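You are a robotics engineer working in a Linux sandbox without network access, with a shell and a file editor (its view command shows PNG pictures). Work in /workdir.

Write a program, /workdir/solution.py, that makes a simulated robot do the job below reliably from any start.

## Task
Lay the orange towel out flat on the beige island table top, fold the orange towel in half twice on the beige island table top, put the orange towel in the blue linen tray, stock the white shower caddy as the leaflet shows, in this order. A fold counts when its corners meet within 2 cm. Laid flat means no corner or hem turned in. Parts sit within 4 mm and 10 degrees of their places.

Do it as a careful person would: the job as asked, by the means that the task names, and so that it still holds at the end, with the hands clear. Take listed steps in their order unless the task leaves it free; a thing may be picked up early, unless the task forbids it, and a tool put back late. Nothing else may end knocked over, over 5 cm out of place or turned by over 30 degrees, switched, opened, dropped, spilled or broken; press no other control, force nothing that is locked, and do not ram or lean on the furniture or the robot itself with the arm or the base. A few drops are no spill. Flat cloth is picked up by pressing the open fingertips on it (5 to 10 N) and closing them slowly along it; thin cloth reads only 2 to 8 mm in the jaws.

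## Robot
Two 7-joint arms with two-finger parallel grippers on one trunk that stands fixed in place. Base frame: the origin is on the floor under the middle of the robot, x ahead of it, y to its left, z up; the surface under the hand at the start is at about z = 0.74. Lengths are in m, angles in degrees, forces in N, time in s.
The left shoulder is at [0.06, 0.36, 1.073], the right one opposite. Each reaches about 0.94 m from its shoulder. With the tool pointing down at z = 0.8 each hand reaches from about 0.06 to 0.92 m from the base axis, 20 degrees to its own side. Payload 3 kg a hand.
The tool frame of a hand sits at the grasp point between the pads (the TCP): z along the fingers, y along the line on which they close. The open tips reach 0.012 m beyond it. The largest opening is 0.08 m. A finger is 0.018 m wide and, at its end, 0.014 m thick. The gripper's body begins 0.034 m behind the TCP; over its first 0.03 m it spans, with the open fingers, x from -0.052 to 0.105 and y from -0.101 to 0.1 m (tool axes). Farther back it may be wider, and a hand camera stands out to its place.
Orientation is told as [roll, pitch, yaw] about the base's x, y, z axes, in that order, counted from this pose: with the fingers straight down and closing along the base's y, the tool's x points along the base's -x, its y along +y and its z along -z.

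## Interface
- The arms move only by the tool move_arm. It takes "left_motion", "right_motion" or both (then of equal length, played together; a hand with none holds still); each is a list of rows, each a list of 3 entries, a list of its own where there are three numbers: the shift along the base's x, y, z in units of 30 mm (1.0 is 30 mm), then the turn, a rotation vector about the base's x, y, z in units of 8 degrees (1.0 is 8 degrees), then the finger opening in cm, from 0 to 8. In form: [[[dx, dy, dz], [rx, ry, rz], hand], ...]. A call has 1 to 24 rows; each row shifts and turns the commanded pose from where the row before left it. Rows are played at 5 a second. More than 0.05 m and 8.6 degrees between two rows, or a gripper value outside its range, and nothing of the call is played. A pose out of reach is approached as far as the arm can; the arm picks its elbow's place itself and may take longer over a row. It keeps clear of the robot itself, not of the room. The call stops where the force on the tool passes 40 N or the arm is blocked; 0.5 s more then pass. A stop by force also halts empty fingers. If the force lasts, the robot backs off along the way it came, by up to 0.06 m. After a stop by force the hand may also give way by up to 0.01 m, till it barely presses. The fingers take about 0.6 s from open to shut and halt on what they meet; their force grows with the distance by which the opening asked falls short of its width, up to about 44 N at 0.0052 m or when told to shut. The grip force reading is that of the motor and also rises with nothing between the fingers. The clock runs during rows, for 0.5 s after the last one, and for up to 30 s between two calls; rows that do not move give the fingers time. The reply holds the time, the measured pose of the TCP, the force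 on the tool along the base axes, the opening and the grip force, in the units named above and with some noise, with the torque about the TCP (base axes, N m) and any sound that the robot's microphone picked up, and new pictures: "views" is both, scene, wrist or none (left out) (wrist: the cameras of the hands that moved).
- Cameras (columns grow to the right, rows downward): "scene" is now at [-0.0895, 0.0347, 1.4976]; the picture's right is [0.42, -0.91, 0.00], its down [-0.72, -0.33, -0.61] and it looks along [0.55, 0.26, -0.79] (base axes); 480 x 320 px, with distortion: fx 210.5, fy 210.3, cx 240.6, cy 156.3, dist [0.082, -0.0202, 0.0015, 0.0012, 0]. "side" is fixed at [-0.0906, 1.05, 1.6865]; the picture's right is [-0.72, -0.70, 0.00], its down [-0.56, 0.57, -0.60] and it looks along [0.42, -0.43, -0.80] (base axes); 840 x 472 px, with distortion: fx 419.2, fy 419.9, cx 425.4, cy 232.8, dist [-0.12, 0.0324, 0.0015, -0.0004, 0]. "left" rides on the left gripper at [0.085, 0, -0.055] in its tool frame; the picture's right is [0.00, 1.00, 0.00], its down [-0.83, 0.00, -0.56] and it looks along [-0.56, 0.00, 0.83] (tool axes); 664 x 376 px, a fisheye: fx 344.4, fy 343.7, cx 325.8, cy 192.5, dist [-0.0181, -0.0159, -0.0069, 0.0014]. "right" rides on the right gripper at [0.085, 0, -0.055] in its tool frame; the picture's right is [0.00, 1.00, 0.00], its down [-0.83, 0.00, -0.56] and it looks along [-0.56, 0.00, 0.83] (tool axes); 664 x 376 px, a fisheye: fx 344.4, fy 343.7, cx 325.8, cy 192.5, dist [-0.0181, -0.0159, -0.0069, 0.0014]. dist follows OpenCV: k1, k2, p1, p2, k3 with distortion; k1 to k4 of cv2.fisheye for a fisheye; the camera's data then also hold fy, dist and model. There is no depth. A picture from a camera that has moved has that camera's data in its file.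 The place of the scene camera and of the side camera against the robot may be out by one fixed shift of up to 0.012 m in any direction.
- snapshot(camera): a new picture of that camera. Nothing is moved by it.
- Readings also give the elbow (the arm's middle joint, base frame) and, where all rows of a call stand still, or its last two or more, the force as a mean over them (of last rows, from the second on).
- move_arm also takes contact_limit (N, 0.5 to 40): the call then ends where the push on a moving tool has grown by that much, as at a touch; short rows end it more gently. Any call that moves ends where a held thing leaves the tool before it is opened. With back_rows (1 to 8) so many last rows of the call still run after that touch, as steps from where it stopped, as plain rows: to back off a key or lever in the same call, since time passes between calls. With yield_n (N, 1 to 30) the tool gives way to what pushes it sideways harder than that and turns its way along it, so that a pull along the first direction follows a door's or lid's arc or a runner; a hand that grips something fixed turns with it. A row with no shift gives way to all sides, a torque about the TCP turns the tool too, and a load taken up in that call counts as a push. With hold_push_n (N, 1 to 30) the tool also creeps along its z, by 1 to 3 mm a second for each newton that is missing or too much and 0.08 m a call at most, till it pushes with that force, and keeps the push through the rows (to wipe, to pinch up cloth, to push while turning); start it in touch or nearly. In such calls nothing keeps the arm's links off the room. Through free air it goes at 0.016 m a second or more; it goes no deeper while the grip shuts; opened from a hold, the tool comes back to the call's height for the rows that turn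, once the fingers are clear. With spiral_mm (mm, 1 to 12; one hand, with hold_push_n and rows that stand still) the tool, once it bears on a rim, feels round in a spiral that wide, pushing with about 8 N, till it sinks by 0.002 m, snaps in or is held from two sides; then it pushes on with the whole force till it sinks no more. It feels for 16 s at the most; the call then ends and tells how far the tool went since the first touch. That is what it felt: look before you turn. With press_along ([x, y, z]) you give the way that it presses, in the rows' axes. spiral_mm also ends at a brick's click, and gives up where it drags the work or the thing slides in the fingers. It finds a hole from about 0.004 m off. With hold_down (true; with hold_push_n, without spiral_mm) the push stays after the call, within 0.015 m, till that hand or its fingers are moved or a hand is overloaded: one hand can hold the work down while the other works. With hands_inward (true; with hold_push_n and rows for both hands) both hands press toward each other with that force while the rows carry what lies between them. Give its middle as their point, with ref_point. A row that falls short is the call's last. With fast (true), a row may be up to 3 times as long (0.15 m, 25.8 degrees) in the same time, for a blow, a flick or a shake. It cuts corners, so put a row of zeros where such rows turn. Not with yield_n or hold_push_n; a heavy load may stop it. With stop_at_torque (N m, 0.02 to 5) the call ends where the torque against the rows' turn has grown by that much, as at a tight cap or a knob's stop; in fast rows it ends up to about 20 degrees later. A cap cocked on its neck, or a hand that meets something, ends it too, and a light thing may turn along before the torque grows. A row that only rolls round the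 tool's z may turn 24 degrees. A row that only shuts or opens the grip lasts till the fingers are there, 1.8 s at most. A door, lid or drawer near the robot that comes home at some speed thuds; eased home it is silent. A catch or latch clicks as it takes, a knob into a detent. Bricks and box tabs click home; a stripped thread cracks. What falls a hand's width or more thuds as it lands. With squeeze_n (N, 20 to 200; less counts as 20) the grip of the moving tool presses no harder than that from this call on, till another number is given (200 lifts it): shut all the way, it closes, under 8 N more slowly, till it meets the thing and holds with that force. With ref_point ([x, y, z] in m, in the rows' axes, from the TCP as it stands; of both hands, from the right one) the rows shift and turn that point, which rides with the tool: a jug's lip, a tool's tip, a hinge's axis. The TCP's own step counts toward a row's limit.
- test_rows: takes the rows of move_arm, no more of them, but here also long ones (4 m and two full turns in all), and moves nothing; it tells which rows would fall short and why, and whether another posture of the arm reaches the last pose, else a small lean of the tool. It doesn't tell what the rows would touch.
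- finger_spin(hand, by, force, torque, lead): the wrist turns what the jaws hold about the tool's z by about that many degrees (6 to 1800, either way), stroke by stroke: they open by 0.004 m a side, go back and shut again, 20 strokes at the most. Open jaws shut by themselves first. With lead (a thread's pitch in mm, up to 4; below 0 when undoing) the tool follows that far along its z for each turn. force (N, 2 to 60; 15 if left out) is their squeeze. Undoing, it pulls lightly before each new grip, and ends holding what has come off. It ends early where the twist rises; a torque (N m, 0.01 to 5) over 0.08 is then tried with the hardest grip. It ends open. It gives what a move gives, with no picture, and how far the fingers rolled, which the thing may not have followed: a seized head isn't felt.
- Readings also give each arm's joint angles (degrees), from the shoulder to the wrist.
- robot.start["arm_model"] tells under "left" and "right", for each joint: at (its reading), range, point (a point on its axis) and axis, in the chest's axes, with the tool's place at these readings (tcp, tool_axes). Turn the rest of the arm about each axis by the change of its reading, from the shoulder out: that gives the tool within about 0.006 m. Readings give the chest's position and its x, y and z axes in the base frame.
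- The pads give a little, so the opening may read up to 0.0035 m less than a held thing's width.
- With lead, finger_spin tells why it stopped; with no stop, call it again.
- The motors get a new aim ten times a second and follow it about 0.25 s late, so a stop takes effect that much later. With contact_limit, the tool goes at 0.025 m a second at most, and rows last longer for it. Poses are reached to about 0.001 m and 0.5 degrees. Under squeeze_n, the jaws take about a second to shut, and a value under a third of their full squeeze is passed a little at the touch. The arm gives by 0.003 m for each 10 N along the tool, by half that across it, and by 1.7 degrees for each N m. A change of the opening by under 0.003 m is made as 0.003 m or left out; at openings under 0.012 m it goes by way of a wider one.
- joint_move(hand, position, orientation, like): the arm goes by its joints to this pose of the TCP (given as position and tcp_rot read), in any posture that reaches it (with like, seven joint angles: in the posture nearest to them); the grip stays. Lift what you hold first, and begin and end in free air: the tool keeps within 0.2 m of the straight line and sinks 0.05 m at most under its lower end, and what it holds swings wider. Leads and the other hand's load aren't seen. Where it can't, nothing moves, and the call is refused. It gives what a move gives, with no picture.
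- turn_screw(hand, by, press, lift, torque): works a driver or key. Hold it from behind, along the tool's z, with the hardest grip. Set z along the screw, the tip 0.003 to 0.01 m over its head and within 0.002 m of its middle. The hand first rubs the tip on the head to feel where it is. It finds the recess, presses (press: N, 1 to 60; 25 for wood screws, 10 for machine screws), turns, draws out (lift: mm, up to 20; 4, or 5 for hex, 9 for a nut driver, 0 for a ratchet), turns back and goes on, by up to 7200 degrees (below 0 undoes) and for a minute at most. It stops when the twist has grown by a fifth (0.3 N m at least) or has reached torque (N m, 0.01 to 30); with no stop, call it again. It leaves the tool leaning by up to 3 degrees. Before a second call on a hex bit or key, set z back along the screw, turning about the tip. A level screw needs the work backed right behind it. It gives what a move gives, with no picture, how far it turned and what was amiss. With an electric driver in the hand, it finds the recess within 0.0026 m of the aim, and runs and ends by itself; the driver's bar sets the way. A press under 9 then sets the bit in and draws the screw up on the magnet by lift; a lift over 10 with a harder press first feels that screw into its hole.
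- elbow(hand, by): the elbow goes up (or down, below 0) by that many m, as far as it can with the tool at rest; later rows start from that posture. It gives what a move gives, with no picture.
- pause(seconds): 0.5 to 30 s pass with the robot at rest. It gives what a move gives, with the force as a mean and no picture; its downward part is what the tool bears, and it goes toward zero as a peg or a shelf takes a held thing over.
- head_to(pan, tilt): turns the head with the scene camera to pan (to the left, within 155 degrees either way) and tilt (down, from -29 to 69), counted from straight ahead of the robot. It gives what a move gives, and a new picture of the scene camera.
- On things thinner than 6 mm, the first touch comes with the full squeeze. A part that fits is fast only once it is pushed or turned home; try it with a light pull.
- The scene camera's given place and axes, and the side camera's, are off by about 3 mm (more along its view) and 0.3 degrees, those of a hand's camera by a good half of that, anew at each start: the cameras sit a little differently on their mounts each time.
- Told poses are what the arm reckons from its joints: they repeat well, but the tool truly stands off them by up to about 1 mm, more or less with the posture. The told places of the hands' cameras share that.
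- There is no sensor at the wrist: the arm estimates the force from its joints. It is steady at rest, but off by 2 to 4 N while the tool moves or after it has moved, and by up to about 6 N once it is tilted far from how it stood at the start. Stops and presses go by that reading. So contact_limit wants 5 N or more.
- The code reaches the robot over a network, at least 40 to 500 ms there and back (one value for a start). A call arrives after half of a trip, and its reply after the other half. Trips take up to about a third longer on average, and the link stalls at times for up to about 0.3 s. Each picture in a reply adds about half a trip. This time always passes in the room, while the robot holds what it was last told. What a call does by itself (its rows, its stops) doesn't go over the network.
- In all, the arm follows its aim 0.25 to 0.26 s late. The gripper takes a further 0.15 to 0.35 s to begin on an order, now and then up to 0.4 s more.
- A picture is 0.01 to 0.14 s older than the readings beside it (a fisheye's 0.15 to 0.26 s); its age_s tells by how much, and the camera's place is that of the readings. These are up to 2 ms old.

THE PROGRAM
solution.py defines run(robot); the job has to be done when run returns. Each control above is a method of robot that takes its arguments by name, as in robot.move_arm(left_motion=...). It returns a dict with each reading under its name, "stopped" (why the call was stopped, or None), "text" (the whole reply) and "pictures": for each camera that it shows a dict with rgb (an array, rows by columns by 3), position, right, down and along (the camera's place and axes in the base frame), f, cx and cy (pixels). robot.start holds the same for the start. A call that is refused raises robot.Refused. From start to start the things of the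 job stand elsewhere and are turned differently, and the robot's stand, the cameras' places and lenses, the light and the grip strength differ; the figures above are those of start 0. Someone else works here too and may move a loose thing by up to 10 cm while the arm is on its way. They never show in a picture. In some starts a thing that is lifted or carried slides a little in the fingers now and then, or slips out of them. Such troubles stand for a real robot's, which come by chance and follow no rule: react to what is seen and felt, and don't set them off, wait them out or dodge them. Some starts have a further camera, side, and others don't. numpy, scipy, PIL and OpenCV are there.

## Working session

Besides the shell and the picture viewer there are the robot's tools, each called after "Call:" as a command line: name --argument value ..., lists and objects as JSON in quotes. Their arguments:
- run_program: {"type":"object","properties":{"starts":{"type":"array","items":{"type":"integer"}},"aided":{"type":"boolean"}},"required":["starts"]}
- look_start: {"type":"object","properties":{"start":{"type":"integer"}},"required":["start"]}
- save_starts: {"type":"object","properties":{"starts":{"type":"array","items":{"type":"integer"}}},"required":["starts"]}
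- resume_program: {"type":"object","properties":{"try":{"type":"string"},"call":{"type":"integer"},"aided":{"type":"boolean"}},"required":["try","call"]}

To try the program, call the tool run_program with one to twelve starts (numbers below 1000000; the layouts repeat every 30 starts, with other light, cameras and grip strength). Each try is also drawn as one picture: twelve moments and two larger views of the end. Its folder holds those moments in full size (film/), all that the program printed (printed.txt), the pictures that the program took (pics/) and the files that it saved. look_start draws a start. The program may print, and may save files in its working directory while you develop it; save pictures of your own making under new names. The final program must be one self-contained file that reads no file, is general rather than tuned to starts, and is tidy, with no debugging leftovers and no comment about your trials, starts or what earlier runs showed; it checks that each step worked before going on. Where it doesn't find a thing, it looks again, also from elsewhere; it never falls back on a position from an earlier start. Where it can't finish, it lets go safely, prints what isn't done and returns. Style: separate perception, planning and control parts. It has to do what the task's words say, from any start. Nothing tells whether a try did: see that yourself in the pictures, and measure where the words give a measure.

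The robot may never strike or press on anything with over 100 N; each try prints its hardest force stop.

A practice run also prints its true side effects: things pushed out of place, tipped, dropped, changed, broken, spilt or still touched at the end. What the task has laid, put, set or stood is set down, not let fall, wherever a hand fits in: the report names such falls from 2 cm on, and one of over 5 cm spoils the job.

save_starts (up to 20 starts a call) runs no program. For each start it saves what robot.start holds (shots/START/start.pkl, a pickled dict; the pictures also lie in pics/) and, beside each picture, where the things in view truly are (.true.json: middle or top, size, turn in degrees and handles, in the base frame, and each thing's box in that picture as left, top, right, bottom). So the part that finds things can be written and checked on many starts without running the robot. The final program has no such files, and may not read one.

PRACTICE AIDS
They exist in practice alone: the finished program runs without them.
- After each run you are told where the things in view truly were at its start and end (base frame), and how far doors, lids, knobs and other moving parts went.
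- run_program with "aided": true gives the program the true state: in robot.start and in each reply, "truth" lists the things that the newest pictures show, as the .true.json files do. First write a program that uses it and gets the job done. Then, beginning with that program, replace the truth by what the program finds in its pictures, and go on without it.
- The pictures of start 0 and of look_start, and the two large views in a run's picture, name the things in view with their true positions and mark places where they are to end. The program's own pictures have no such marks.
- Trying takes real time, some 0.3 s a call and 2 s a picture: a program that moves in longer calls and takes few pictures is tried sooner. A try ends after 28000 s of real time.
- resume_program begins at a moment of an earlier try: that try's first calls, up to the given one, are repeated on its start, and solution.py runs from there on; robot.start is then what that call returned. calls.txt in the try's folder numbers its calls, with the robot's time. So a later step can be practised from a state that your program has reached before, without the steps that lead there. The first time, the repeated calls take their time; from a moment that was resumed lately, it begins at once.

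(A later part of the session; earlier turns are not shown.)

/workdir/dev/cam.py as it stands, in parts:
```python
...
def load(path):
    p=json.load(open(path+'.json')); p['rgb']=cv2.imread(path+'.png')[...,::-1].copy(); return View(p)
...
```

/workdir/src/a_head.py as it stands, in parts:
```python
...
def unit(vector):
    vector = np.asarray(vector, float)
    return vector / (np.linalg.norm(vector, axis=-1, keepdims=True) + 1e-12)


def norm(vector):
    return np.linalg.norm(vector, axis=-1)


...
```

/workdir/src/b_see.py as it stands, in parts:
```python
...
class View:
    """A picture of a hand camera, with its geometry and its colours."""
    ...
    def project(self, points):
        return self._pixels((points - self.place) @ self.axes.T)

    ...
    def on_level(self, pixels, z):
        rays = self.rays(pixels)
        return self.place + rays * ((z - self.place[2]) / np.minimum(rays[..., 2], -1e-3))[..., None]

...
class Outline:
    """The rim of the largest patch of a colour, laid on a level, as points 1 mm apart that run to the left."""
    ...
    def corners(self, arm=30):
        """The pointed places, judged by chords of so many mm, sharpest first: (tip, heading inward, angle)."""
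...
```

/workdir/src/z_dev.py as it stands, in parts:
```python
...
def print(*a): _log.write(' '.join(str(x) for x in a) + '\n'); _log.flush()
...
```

View /workdir/tmp/b.png

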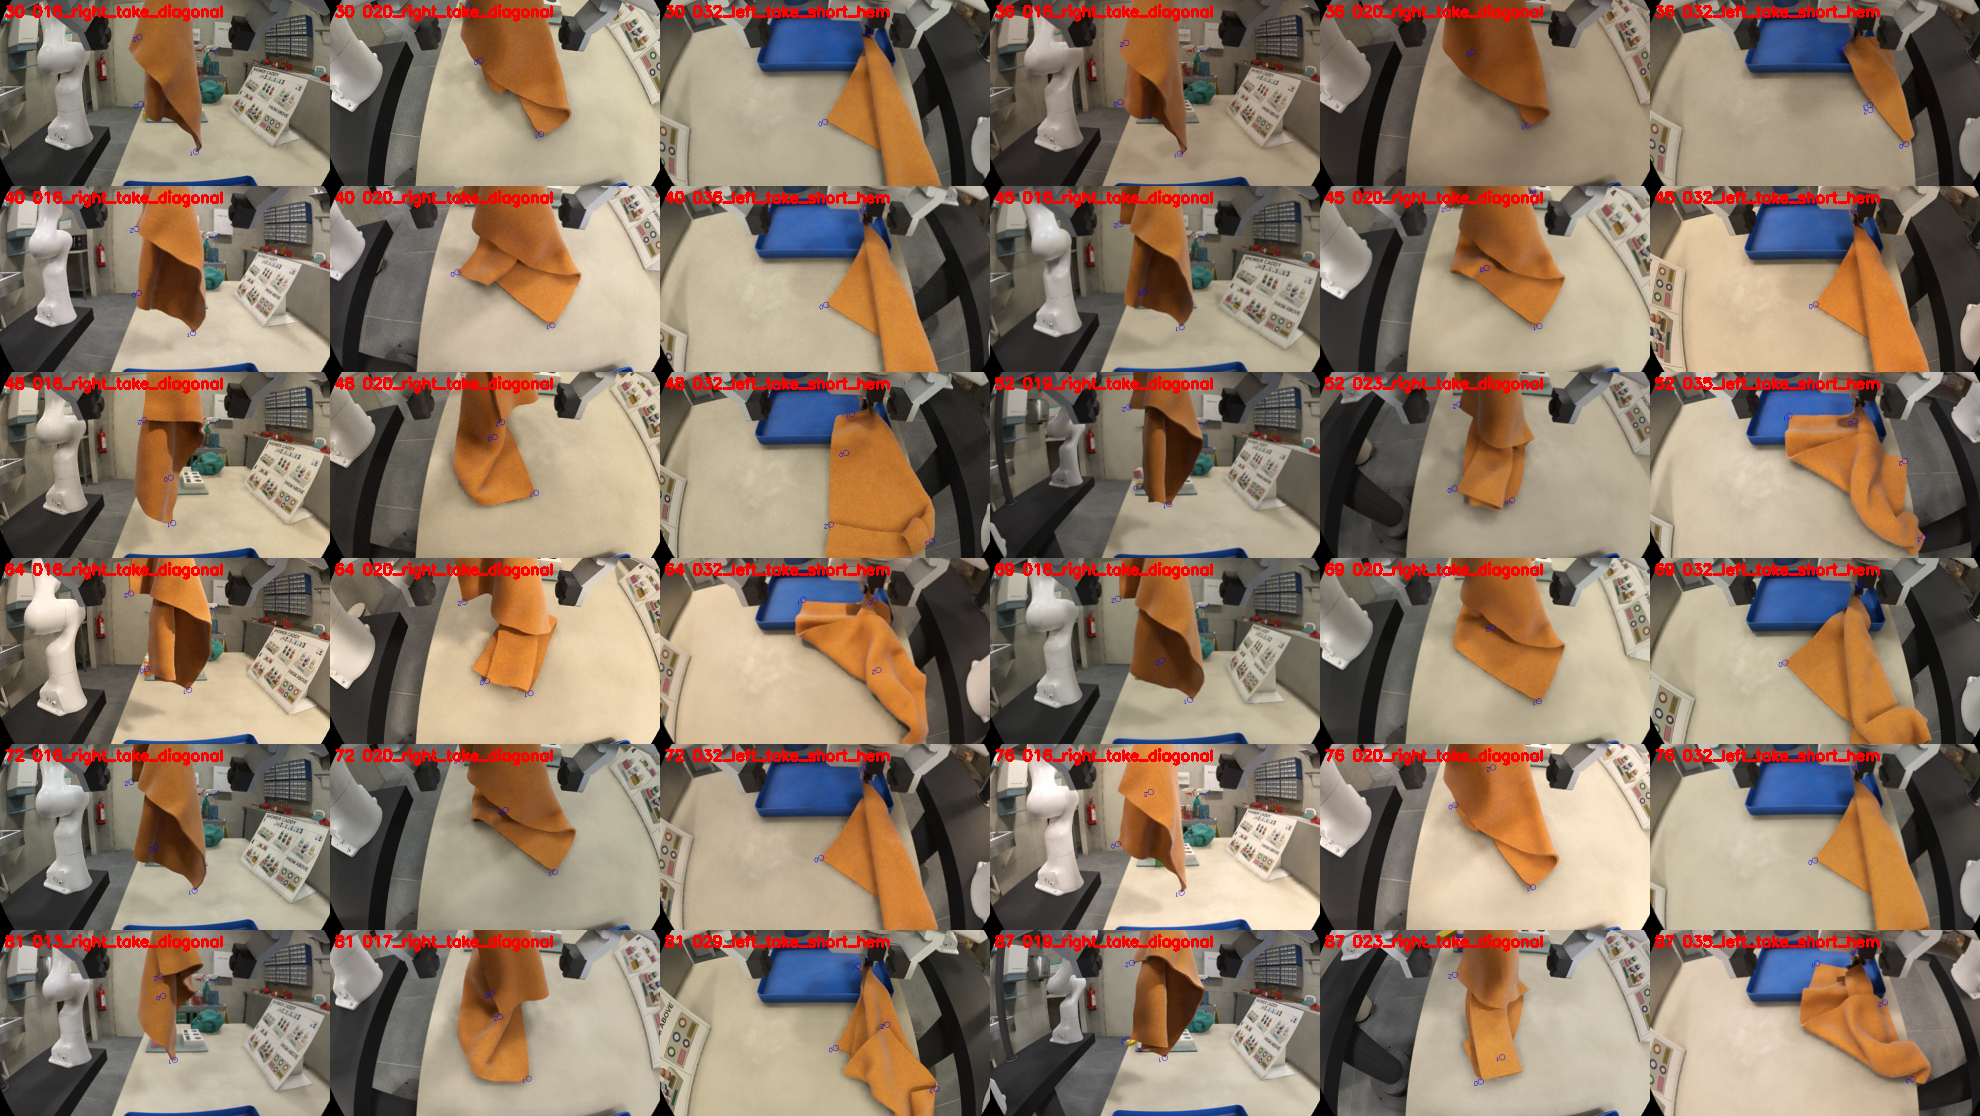

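View /workdir/tmp/a.png

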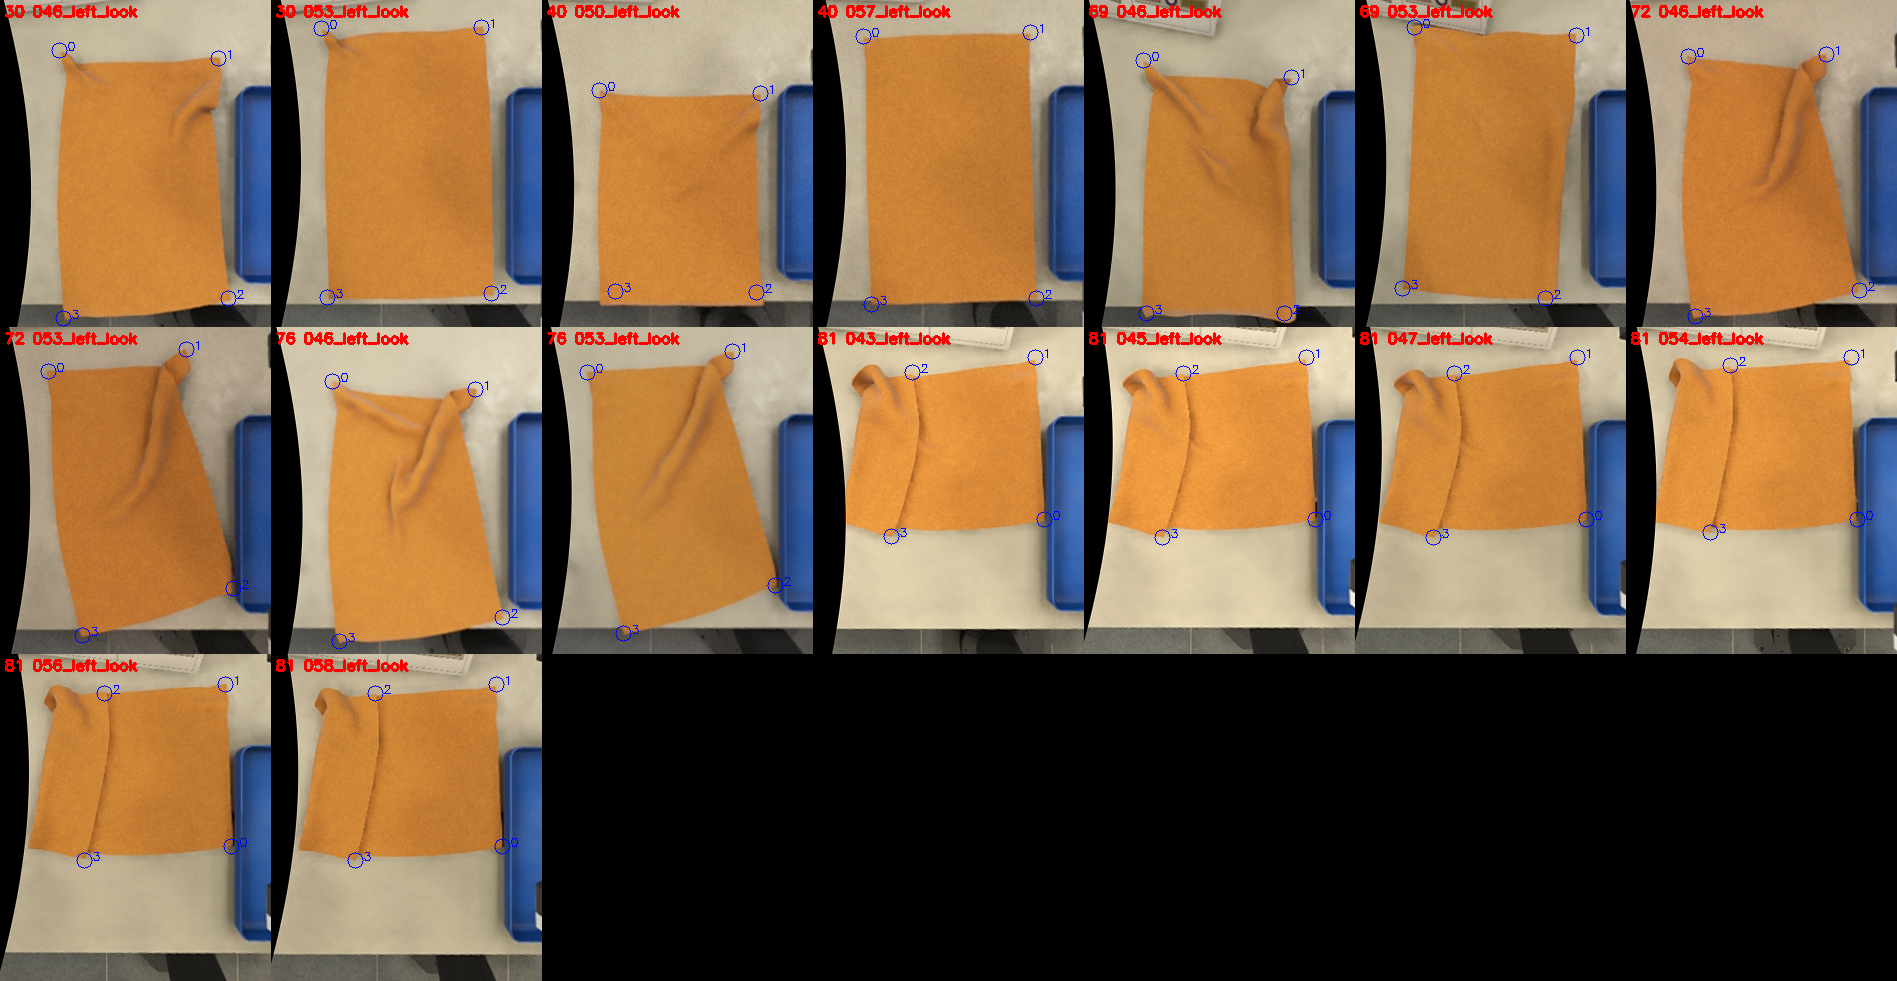

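```bash
cd /workdir/dev; cat > lib2.py <<'E'
import sys,time,glob,pickle,re
exec(''.join(open(f).read() for f in sorted(glob.glob('/workdir/src/[a-c]_*.py'))))
np.set_printoptions(precision=3,suppress=True,linewidth=200)
def save(n,im): cv2.imwrite('/workdir/tmp/'+n+'.png',np.ascontiguousarray(im[...,::-1]) if im.ndim==3 else im)
def L(f,mount=None):
    r=pickle.load(open(f,'rb')); m=mount if mount is not None else r.get('mount'); m=np.zeros(6) if m is None else m
    v=View(next(iter(r['pictures'].values())),r.get('opening') or 0.08,m); v.rec=r
    return v,{t['name']:t for t in r.get('truth') or [] if 'centre' in t}
from sheet import tile
E
cat > t7.py <<'E'
from lib2 import *
def feats(o,i):
    P=o.points; g=lambda k:P[(i+k)%len(P)]
    def ang(a0,a1):
        a,b=unit(g(a1)-g(a0)),unit(g(-a1)-g(-a0)); return np.degrees(np.arctan2(np.cross(a,b)[2],a@b))%360
    return ang(0,8),ang(4,16),ang(16,36)
rows=[]
for f in sorted(glob.glob('/workdir/runs/030*/snap*.pkl')):
    if not re.search('look|take',f): continue
    v,T=L(f)
    if 'orange towel' not in T or v.axes[2][2]>-0.75: continue
    o=Outline(v,'orange',0.744); c=v.on_level(v.project(np.array(T['orange towel']['own_corners'])),0.744); z=np.array(T['orange towel']['own_corners'])[:,2]
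    for tip,inw,a in o.corners():
        if a>125: continue
        i=norm(o.points-tip).argmin(); d=norm(c-tip); k=d.argmin()
        rows.append((d[k]<0.009,f.split('start')[1][:32],k,round(z[k],3),round(a),*np.round(feats(o,i))))
for t in (True,False):
    print(t); seen=0
    for r in rows:
        if r[0]==t and ('take' in r[1] or int(r[1].split('_')[1])<20): print('  ',*r[1:])
E
python t7.py
```

```text
True
   30/snap_008_left_look.pkl 1 0.752 97 113.0 98.0 84.0
   30/snap_020_right_take_diagonal. 1 0.753 104 124.0 108.0 89.0
   30/snap_032_left_take_short_hem. 1 0.772 73 141.0 124.0 11.0
   30/snap_032_left_take_short_hem. 0 0.743 95 112.0 90.0 91.0
   36/snap_008_left_look.pkl 1 0.752 98 118.0 96.0 86.0
   36/snap_020_right_take_diagonal. 1 0.749 98 121.0 101.0 82.0
   36/snap_032_left_take_short_hem. 0 0.743 88 156.0 115.0 41.0
   40/snap_008_left_look.pkl 1 0.752 98 114.0 100.0 85.0
   40/snap_020_right_take_diagonal. 0 0.749 92 106.0 87.0 86.0
   40/snap_020_right_take_diagonal. 1 0.75 102 118.0 104.0 92.0
   40/snap_036_left_take_short_hem. 0 0.743 97 114.0 91.0 93.0
   45/snap_008_left_look.pkl 1 0.752 97 115.0 93.0 90.0
   45/snap_020_right_take_diagonal. 2 0.828 98 125.0 102.0 80.0
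   45/snap_020_right_take_diagonal. 1 0.75 102 118.0 105.0 91.0
   45/snap_032_left_take_short_hem. 0 0.743 97 112.0 93.0 91.0
   48/snap_008_left_look.pkl 1 0.752 97 113.0 94.0 88.0
   48/snap_020_right_take_diagonal. 1 0.75 101 118.0 101.0 90.0
   52/snap_011_right_look.pkl 1 0.752 100 124.0 102.0 85.0
   52/snap_023_right_take_diagonal. 0 0.769 102 95.0 80.0 134.0
   52/snap_035_left_take_short_hem. 1 0.754 91 104.0 87.0 93.0
   52/snap_035_left_take_short_hem. 2 0.742 96 110.0 94.0 90.0
   52/snap_035_left_take_short_hem. 3 0.74 99 128.0 102.0 88.0
   64/snap_008_left_look.pkl 1 0.752 98 122.0 95.0 87.0
   64/snap_020_right_take_diagonal. 2 0.813 82 98.0 82.0 72.0
   64/snap_020_right_take_diagonal. 1 0.748 101 113.0 102.0 96.0
   64/snap_032_left_take_short_hem. 1 0.754 83 84.0 74.0 85.0
   69/snap_008_left_look.pkl 1 0.752 98 114.0 97.0 86.0
   69/snap_020_right_take_diagonal. 1 0.75 101 115.0 103.0 91.0
   69/snap_032_left_take_short_hem. 0 0.743 95 107.0 89.0 92.0
   72/snap_008_left_look.pkl 1 0.752 97 115.0 98.0 85.0
   72/snap_020_right_take_diagonal. 2 0.839 91 111.0 91.0 104.0
   72/snap_020_right_take_diagonal. 1 0.75 102 121.0 105.0 91.0
   72/snap_032_left_take_short_hem. 0 0.743 95 108.0 91.0 91.0
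   76/snap_008_left_look.pkl 1 0.752 98 118.0 93.0 89.0
   76/snap_020_right_take_diagonal. 1 0.754 105 124.0 107.0 91.0
   76/snap_032_left_take_short_hem. 0 0.743 95 108.0 92.0 91.0
   81/snap_005_left_look.pkl 1 0.752 99 118.0 97.0 87.0
   81/snap_017_right_take_diagonal. 1 0.754 101 118.0 106.0 90.0
   81/snap_029_left_take_short_hem. 1 0.764 49 86.0 9.0 87.0
   81/snap_029_left_take_short_hem. 0 0.743 95 108.0 90.0 104.0
   87/snap_011_right_look.pkl 1 0.752 98 116.0 99.0 87.0
   87/snap_023_right_take_diagonal. 0 0.766 117 140.0 126.0 103.0
   87/snap_035_left_take_short_hem. 1 0.76 88 90.0 78.0 91.0
False
   30/snap_008_left_look.pkl 3 0.743 61 105.0 49.0 67.0
   30/snap_008_left_look.pkl 3 0.743 84 171.0 124.0 48.0
   30/snap_008_left_look.pkl 2 0.773 117 142.0 117.0 105.0
   30/snap_008_left_look.pkl 0 0.742 122 149.0 131.0 117.0
   30/snap_020_right_take_diagonal. 0 0.748 121 175.0 151.0 92.0
   30/snap_020_right_take_diagonal. 1 0.753 124 155.0 117.0 117.0
   36/snap_008_left_look.pkl 3 0.743 62 103.0 49.0 70.0
   36/snap_008_left_look.pkl 2 0.773 118 155.0 120.0 106.0
   36/snap_008_left_look.pkl 0 0.742 119 154.0 125.0 120.0
   36/snap_020_right_take_diagonal. 1 0.749 117 148.0 106.0 115.0
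   36/snap_032_left_take_short_hem. 3 0.385 43 45.0 33.0 59.0
   36/snap_032_left_take_short_hem. 1 0.75 46 69.0 21.0 63.0
   40/snap_008_left_look.pkl 3 0.743 61 106.0 46.0 72.0
   40/snap_008_left_look.pkl 2 0.773 118 147.0 116.0 107.0
   40/snap_008_left_look.pkl 0 0.742 119 149.0 123.0 119.0
   40/snap_008_left_look.pkl 3 0.743 123 163.0 124.0 124.0
   40/snap_036_left_take_short_hem. 1 0.812 35 61.0 15.0 37.0
   45/snap_008_left_look.pkl 3 0.743 62 100.0 50.0 72.0
   45/snap_008_left_look.pkl 2 0.773 117 144.0 119.0 104.0
   45/snap_008_left_look.pkl 0 0.742 118 156.0 122.0 116.0
   45/snap_020_right_take_diagonal. 0 0.743 96 123.0 101.0 88.0
   45/snap_020_right_take_diagonal. 1 0.75 121 114.0 107.0 126.0
   45/snap_032_left_take_short_hem. 1 0.807 11 45.0 10.0 352.0
   48/snap_008_left_look.pkl 3 0.743 60 103.0 50.0 67.0
   48/snap_008_left_look.pkl 3 0.743 75 168.0 118.0 42.0
   48/snap_008_left_look.pkl 2 0.773 117 150.0 113.0 107.0
   48/snap_008_left_look.pkl 0 0.742 118 152.0 121.0 121.0
   48/snap_032_left_take_short_hem. 1 0.747 72 115.0 57.0 88.0
   52/snap_011_right_look.pkl 3 0.743 65 93.0 57.0 69.0
   52/snap_011_right_look.pkl 2 0.773 111 138.0 107.0 105.0
   52/snap_011_right_look.pkl 0 0.742 113 137.0 117.0 111.0
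   52/snap_023_right_take_diagonal. 2 0.81 22 72.0 14.0 29.0
   52/snap_023_right_take_diagonal. 2 0.81 108 175.0 126.0 104.0
   52/snap_023_right_take_diagonal. 1 0.753 122 128.0 109.0 129.0
   52/snap_035_left_take_short_hem. 0 0.747 41 62.0 26.0 38.0
   52/snap_035_left_take_short_hem. 1 0.754 91 111.0 86.0 83.0
   52/snap_035_left_take_short_hem. 1 0.754 98 105.0 85.0 102.0
   52/snap_035_left_take_short_hem. 3 0.74 111 146.0 108.0 93.0
   52/snap_035_left_take_short_hem. 3 0.74 115 154.0 121.0 134.0
   64/snap_008_left_look.pkl 3 0.743 61 106.0 52.0 65.0
   64/snap_008_left_look.pkl 0 0.742 116 150.0 121.0 117.0
   64/snap_008_left_look.pkl 2 0.773 118 148.0 114.0 106.0
   64/snap_020_right_take_diagonal. 1 0.748 41 156.0 79.0 339.0
   64/snap_020_right_take_diagonal. 1 0.748 56 32.0 21.0 217.0
   64/snap_020_right_take_diagonal. 0 0.76 99 111.0 96.0 107.0
   64/snap_032_left_take_short_hem. 0 0.757 22 72.0 20.0 5.0
   64/snap_032_left_take_short_hem. 3 0.743 55 131.0 56.0 63.0
   64/snap_032_left_take_short_hem. 0 0.757 68 142.0 74.0 66.0
   64/snap_032_left_take_short_hem. 1 0.754 95 108.0 97.0 80.0
   64/snap_032_left_take_short_hem. 2 0.743 125 148.0 123.0 122.0
   69/snap_008_left_look.pkl 3 0.743 59 104.0 47.0 67.0
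   69/snap_008_left_look.pkl 2 0.773 118 146.0 115.0 109.0
   69/snap_008_left_look.pkl 0 0.742 120 154.0 123.0 121.0
   69/snap_020_right_take_diagonal. 1 0.75 122 121.0 113.0 126.0
   69/snap_032_left_take_short_hem. 1 0.796 52 136.0 64.0 17.0
   72/snap_008_left_look.pkl 3 0.743 61 100.0 49.0 71.0
   72/snap_008_left_look.pkl 2 0.773 118 147.0 114.0 108.0
   72/snap_008_left_look.pkl 0 0.742 119 153.0 123.0 117.0
   72/snap_020_right_take_diagonal. 0 0.743 102 106.0 86.0 112.0
   72/snap_020_right_take_diagonal. 1 0.75 125 131.0 101.0 133.0
   72/snap_032_left_take_short_hem. 1 0.801 44 82.0 30.0 33.0
   76/snap_008_left_look.pkl 3 0.743 59 98.0 51.0 67.0
   76/snap_008_left_look.pkl 2 0.773 119 158.0 118.0 109.0
   76/snap_008_left_look.pkl 0 0.742 120 148.0 124.0 120.0
   76/snap_008_left_look.pkl 3 0.743 124 171.0 127.0 124.0
   76/snap_020_right_take_diagonal. 1 0.754 122 153.0 115.0 117.0
   76/snap_032_left_take_short_hem. 1 0.806 34 67.0 27.0 27.0
   81/snap_005_left_look.pkl 3 0.743 53 138.0 79.0 22.0
   81/snap_005_left_look.pkl 3 0.743 61 95.0 49.0 72.0
   81/snap_005_left_look.pkl 2 0.773 118 148.0 113.0 107.0
   81/snap_005_left_look.pkl 0 0.742 120 149.0 128.0 119.0
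   81/snap_017_right_take_diagonal. 2 0.793 119 150.0 124.0 102.0
   81/snap_029_left_take_short_hem. 0 0.743 88 108.0 87.0 83.0
   87/snap_011_right_look.pkl 3 0.743 64 98.0 53.0 69.0
   87/snap_011_right_look.pkl 2 0.773 111 149.0 108.0 101.0
   87/snap_011_right_look.pkl 0 0.742 114 145.0 118.0 111.0
   87/snap_023_right_take_diagonal. 2 0.807 50 93.0 47.0 28.0
   87/snap_023_right_take_diagonal. 1 0.745 93 109.0 92.0 85.0
   87/snap_035_left_take_short_hem. 0 0.809 18 68.0 18.0 357.0
   87/snap_035_left_take_short_hem. 3 0.743 106 115.0 109.0 93.0
```

```bash
cd /workdir; wc -l src/*.py; cat mk.sh; cat src/a_head.py
```

```text
  205 src/a_head.py
  495 src/b_see.py
  125 src/c_plan.py
  138 src/d_arms.py
  207 src/e_towel.py
   63 src/z_dev.py
 1233 total
#!/bin/bash
# mk.sh [trial file]  -> solution.py with dev tail ; mk.sh final -> clean
cd /workdir
cat src/[a-y]_*.py > solution.py
if [ "$1" != final ]; then cat src/z_dev.py >> solution.py; [ -n "$1" ] && cat dev/$1.py >> solution.py; fi
python -m py_compile solution.py && wc -l solution.py
"""Lay a towel flat, fold it twice, put it in the linen tray, then stock the shower caddy.

The file has four parts: what the things are like, perception (hand cameras only), planning (pure
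geometry) and control (the arms, the skills and the job).  Lengths are in m, angles in degrees, and
places are in the robot's base frame.  A pose is a pair (position, rotation matrix).
"""
import itertools

import cv2
import numpy as np
from scipy import ndimage, optimize
from scipy.spatial.transform import Rotation

# ======================================================================================================
# The things of the job and basic geometry
# ======================================================================================================

LEFT, RIGHT = "left", "right"
X, Y, Z = np.eye(3)
TABLE_Z = 0.74
BOARD_Z = TABLE_Z + 0.01
TOWEL_LENGTH, TOWEL_WIDTH = 0.47, 0.30
TRAY_SIZE = np.array([0.33, 0.22])
TRAY_FLOOR_Z, TRAY_RIM_Z = TABLE_Z + 0.004, TABLE_Z + 0.035
CADDY_SIZE = np.array([0.098, 0.194, 0.034])
CADDY_TOP_Z = BOARD_Z + CADDY_SIZE[2]
POCKET_DEPTH = 0.030
POCKET_PLAY = 0.001


class Trouble(Exception):
    """A step did not work out; the message says what was seen or felt."""


def unit(vector):
    vector = np.asarray(vector, float)
    return vector / (np.linalg.norm(vector, axis=-1, keepdims=True) + 1e-12)


def norm(vector):
    return np.linalg.norm(vector, axis=-1)


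def turn(vector):
    """Rotation matrix of a rotation vector in degrees."""
    return Rotation.from_rotvec(np.radians(vector)).as_matrix()


def turn_between(start, end):
    """Rotation vector, in degrees, that carries one rotation matrix into another."""
    return np.degrees(Rotation.from_matrix(end @ start.T).as_rotvec())


def heading(vector):
    return float(np.degrees(np.arctan2(vector[1], vector[0])))


def toward(angle):
    """Level unit vector with that heading."""
    return np.array([np.cos(np.radians(angle)), np.sin(np.radians(angle)), 0.0])


def wrap(angle, period=360.0):
    return (angle + period / 2) % period - period / 2


def at_height(point, z):
    return np.array([point[0], point[1], z], float)


def tool(yaw=0.0, pitch=0.0, roll=0.0):
    """Rotation of the tool frame, from the angles in which the robot tells it."""
    return Rotation.from_euler("xyz", [roll, pitch, yaw], degrees=True).as_matrix() @ np.diag([-1.0, 1.0, -1.0])


def lattice(*axes):
    return np.stack(np.meshgrid(*axes, indexing="ij"), -1)


class Solid:
    """A box, or a cylinder about its own z, given by its half sizes."""

    def __init__(self, centre, half, rotation=np.eye(3), round_=False):
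        self.centre, self.half = np.asarray(centre, float), np.asarray(half, float)
        self.rotation, self.round = rotation, round_

    def placed(self, pose):
        return Solid(pose[0] + pose[1] @ self.centre, self.half, pose[1] @ self.rotation, self.round)

    def distance(self, points):
        """Signed distance of the points from the surface."""
        local = (points - self.centre) @ self.rotation
        if self.round:
            over = np.stack([np.hypot(local[..., 0], local[..., 1]), np.abs(local[..., 2])], -1) - self.half[1:]
        else:
            over = np.abs(local) - self.half
        return norm(np.maximum(over, 0)) + np.minimum(over.max(-1), 0)


def clearance(points, solids):
    """Distance of each point from the nearest of the solids."""
    nearest = np.full(points.shape[:-1], np.inf)
    for solid in solids:
        nearest = np.minimum(nearest, solid.distance(points))
    return nearest


def rings(profile, count=24):
    """Points of a body of revolution, from (z, radius) pairs."""
    return np.array([toward(a) * r + Z * z for z, r in profile for a in np.arange(count) * 360 / count])


class Item:
    """A thing for the caddy.  Its frame sits in its middle, z up as it stands, x along its long side."""

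    round = False
    trim = ()

    def __init__(self, name, colour, size, pocket):
        self.name, self.colour, self.size, self.pocket = name, colour, np.array(size), np.array(pocket)
        self.height = size[2]

    def solids(self, pose):
        return [part.placed(pose) for part in self.parts]

    def reach_down(self, rotation):
        """How far the lowest point lies under the middle."""
        return -(self.skin @ rotation[2]).min()


class Bottle(Item):
    """A coloured cylinder with a shoulder, a white label round it and a white cap."""

    round = True
    rests = (np.eye(3), turn(90 * Y))

    def __init__(self, name, colour, width, height, cap, label, pocket):
        super().__init__(name, colour, (width, width, height), pocket)
        radius, foot, top = width / 2, -height / 2, height / 2
        neck = top - cap[1]
        self.top_width = cap[0]
        self.trim = [Solid(Z * (top - cap[1] / 2), (cap[0] / 2, cap[0] / 2, cap[1] / 2), round_=True)]
        self.parts = self.trim + [Solid(Z * (foot + neck) / 2, (radius, radius, (neck - foot) / 2), round_=True)]
        self.hull = rings([(foot, radius - 0.002), (foot + 0.002, radius), (neck - 0.006, radius),
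                           (neck, cap[0] / 2 + 0.001)])
        self.skin = np.vstack([self.hull, rings([(0, radius), (top, cap[0] / 2)])])
        low, high = foot + np.array(label)
        levels = (foot + 0.005, (foot + low) / 2, low - 0.003, low + 0.003, (low + high) / 2, high - 0.003, high + 0.003)
        self.spots = rings([(z, radius) for z in levels], 16)
        self.spot_normals = unit(self.spots * (1, 1, 0))
        self.spot_tinted = (self.spots[:, 2] < low) | (self.spots[:, 2] > high)


class Block(Item):
    """A coloured block with rounded edges that stands on a narrow side, perhaps with bristles on top."""

    rests = (np.eye(3), turn(90 * X), turn(90 * Y))

    def __init__(self, name, colour, size, bristles, pocket):
        super().__init__(name, colour, size, pocket)
        self.bristles, self.top_width = bristles, size[1]
        body = Solid(-Z * bristles / 2, (self.size - Z * bristles) / 2)
        if bristles:
            self.trim = [Solid(Z * (size[2] - bristles) / 2, (size[0] / 2 - 0.002, size[1] / 2 - 0.002, bristles / 2))]
        self.parts = [*self.trim, body]
        signs = lattice(*[(-1, 1)] * 3).reshape(-1, 3)
        bulges = unit(lattice(*[(0, 1)] * 3).reshape(-1, 3)[1:]) * 0.003
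        self.hull = (body.centre + signs[:, None] * (body.half - 0.003 + bulges)).reshape(-1, 3)
        self.skin = lattice(np.linspace(-1, 1, 5), (-1, 1), (-1, 0, 1)).reshape(-1, 3) * self.size / 2
        cells = lattice(*[(-1, -0.6, 0, 0.6, 1)] * 3).reshape(-1, 3)
        cells = cells[(np.abs(cells) == 1).sum(1) == 1]
        self.spots, self.spot_normals = body.centre + cells * body.half, np.trunc(cells)
        self.spot_tinted = np.ones(len(cells), bool)


# The leaflet's order.  Pockets are told from the caddy's middle: x to its back, y to its left.
ITEMS = (
    Bottle("green shampoo bottle", "green", 0.035, 0.095, (0.0245, 0.017), (0.038, 0.064), (0.023, 0.062)),
    Bottle("blue shower gel bottle", "blue", 0.035, 0.095, (0.0245, 0.017), (0.038, 0.064), (0.023, 0.0)),
    Bottle("orange lotion bottle", "orange", 0.035, 0.095, (0.0245, 0.017), (0.038, 0.064), (0.023, -0.062)),
    Bottle("purple deodorant bottle", "purple", 0.030, 0.075, (0.021, 0.017), (0.020, 0.046), (-0.027, 0.0)),
    Block("pink soap bar", "pink", (0.056, 0.022, 0.046), 0.0, (-0.027, 0.058)),
    Block("yellow nail brush", "yellow", (0.062, 0.020, 0.046), 0.012, (-0.027, -0.058)),
)

CAMERA_PLACE = np.array([0.085, 0, -0.055])
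CAMERA_AXES = np.array([[0, 1, 0], [-0.827, 0, -0.562], [-0.562, 0, 0.827]])
# Corner points of a finger's pad, slope and root in the tool frame, y counted outward from the pad's face.
FINGER = (lattice((-0.009, 0.009), (0, 0.015), (-0.007, 0.012)).reshape(-1, 3),
          np.array([(x, y, z) for x in (-0.0105, 0.0105)
                    for y, z in ((0.008, -0.005), (0.016, -0.005), (0.010, -0.022), (0.027, -0.022))]),
          lattice((-0.0105, 0.0105), (0.008, 0.027), (-0.034, -0.022)).reshape(-1, 3))


def caddy_solid(caddy):
    """The caddy as a box; its pose is that of the middle of its top face."""
    return Solid(-Z * CADDY_SIZE[2] / 2, CADDY_SIZE / 2).placed(caddy)


def seat(item, caddy):
    """Pose of an item that sits home in its pocket."""
    local = at_height(item.pocket, item.height / 2 - POCKET_DEPTH)
    return caddy[0] + caddy[1] @ local, caddy[1] @ turn(90 * Z)
```

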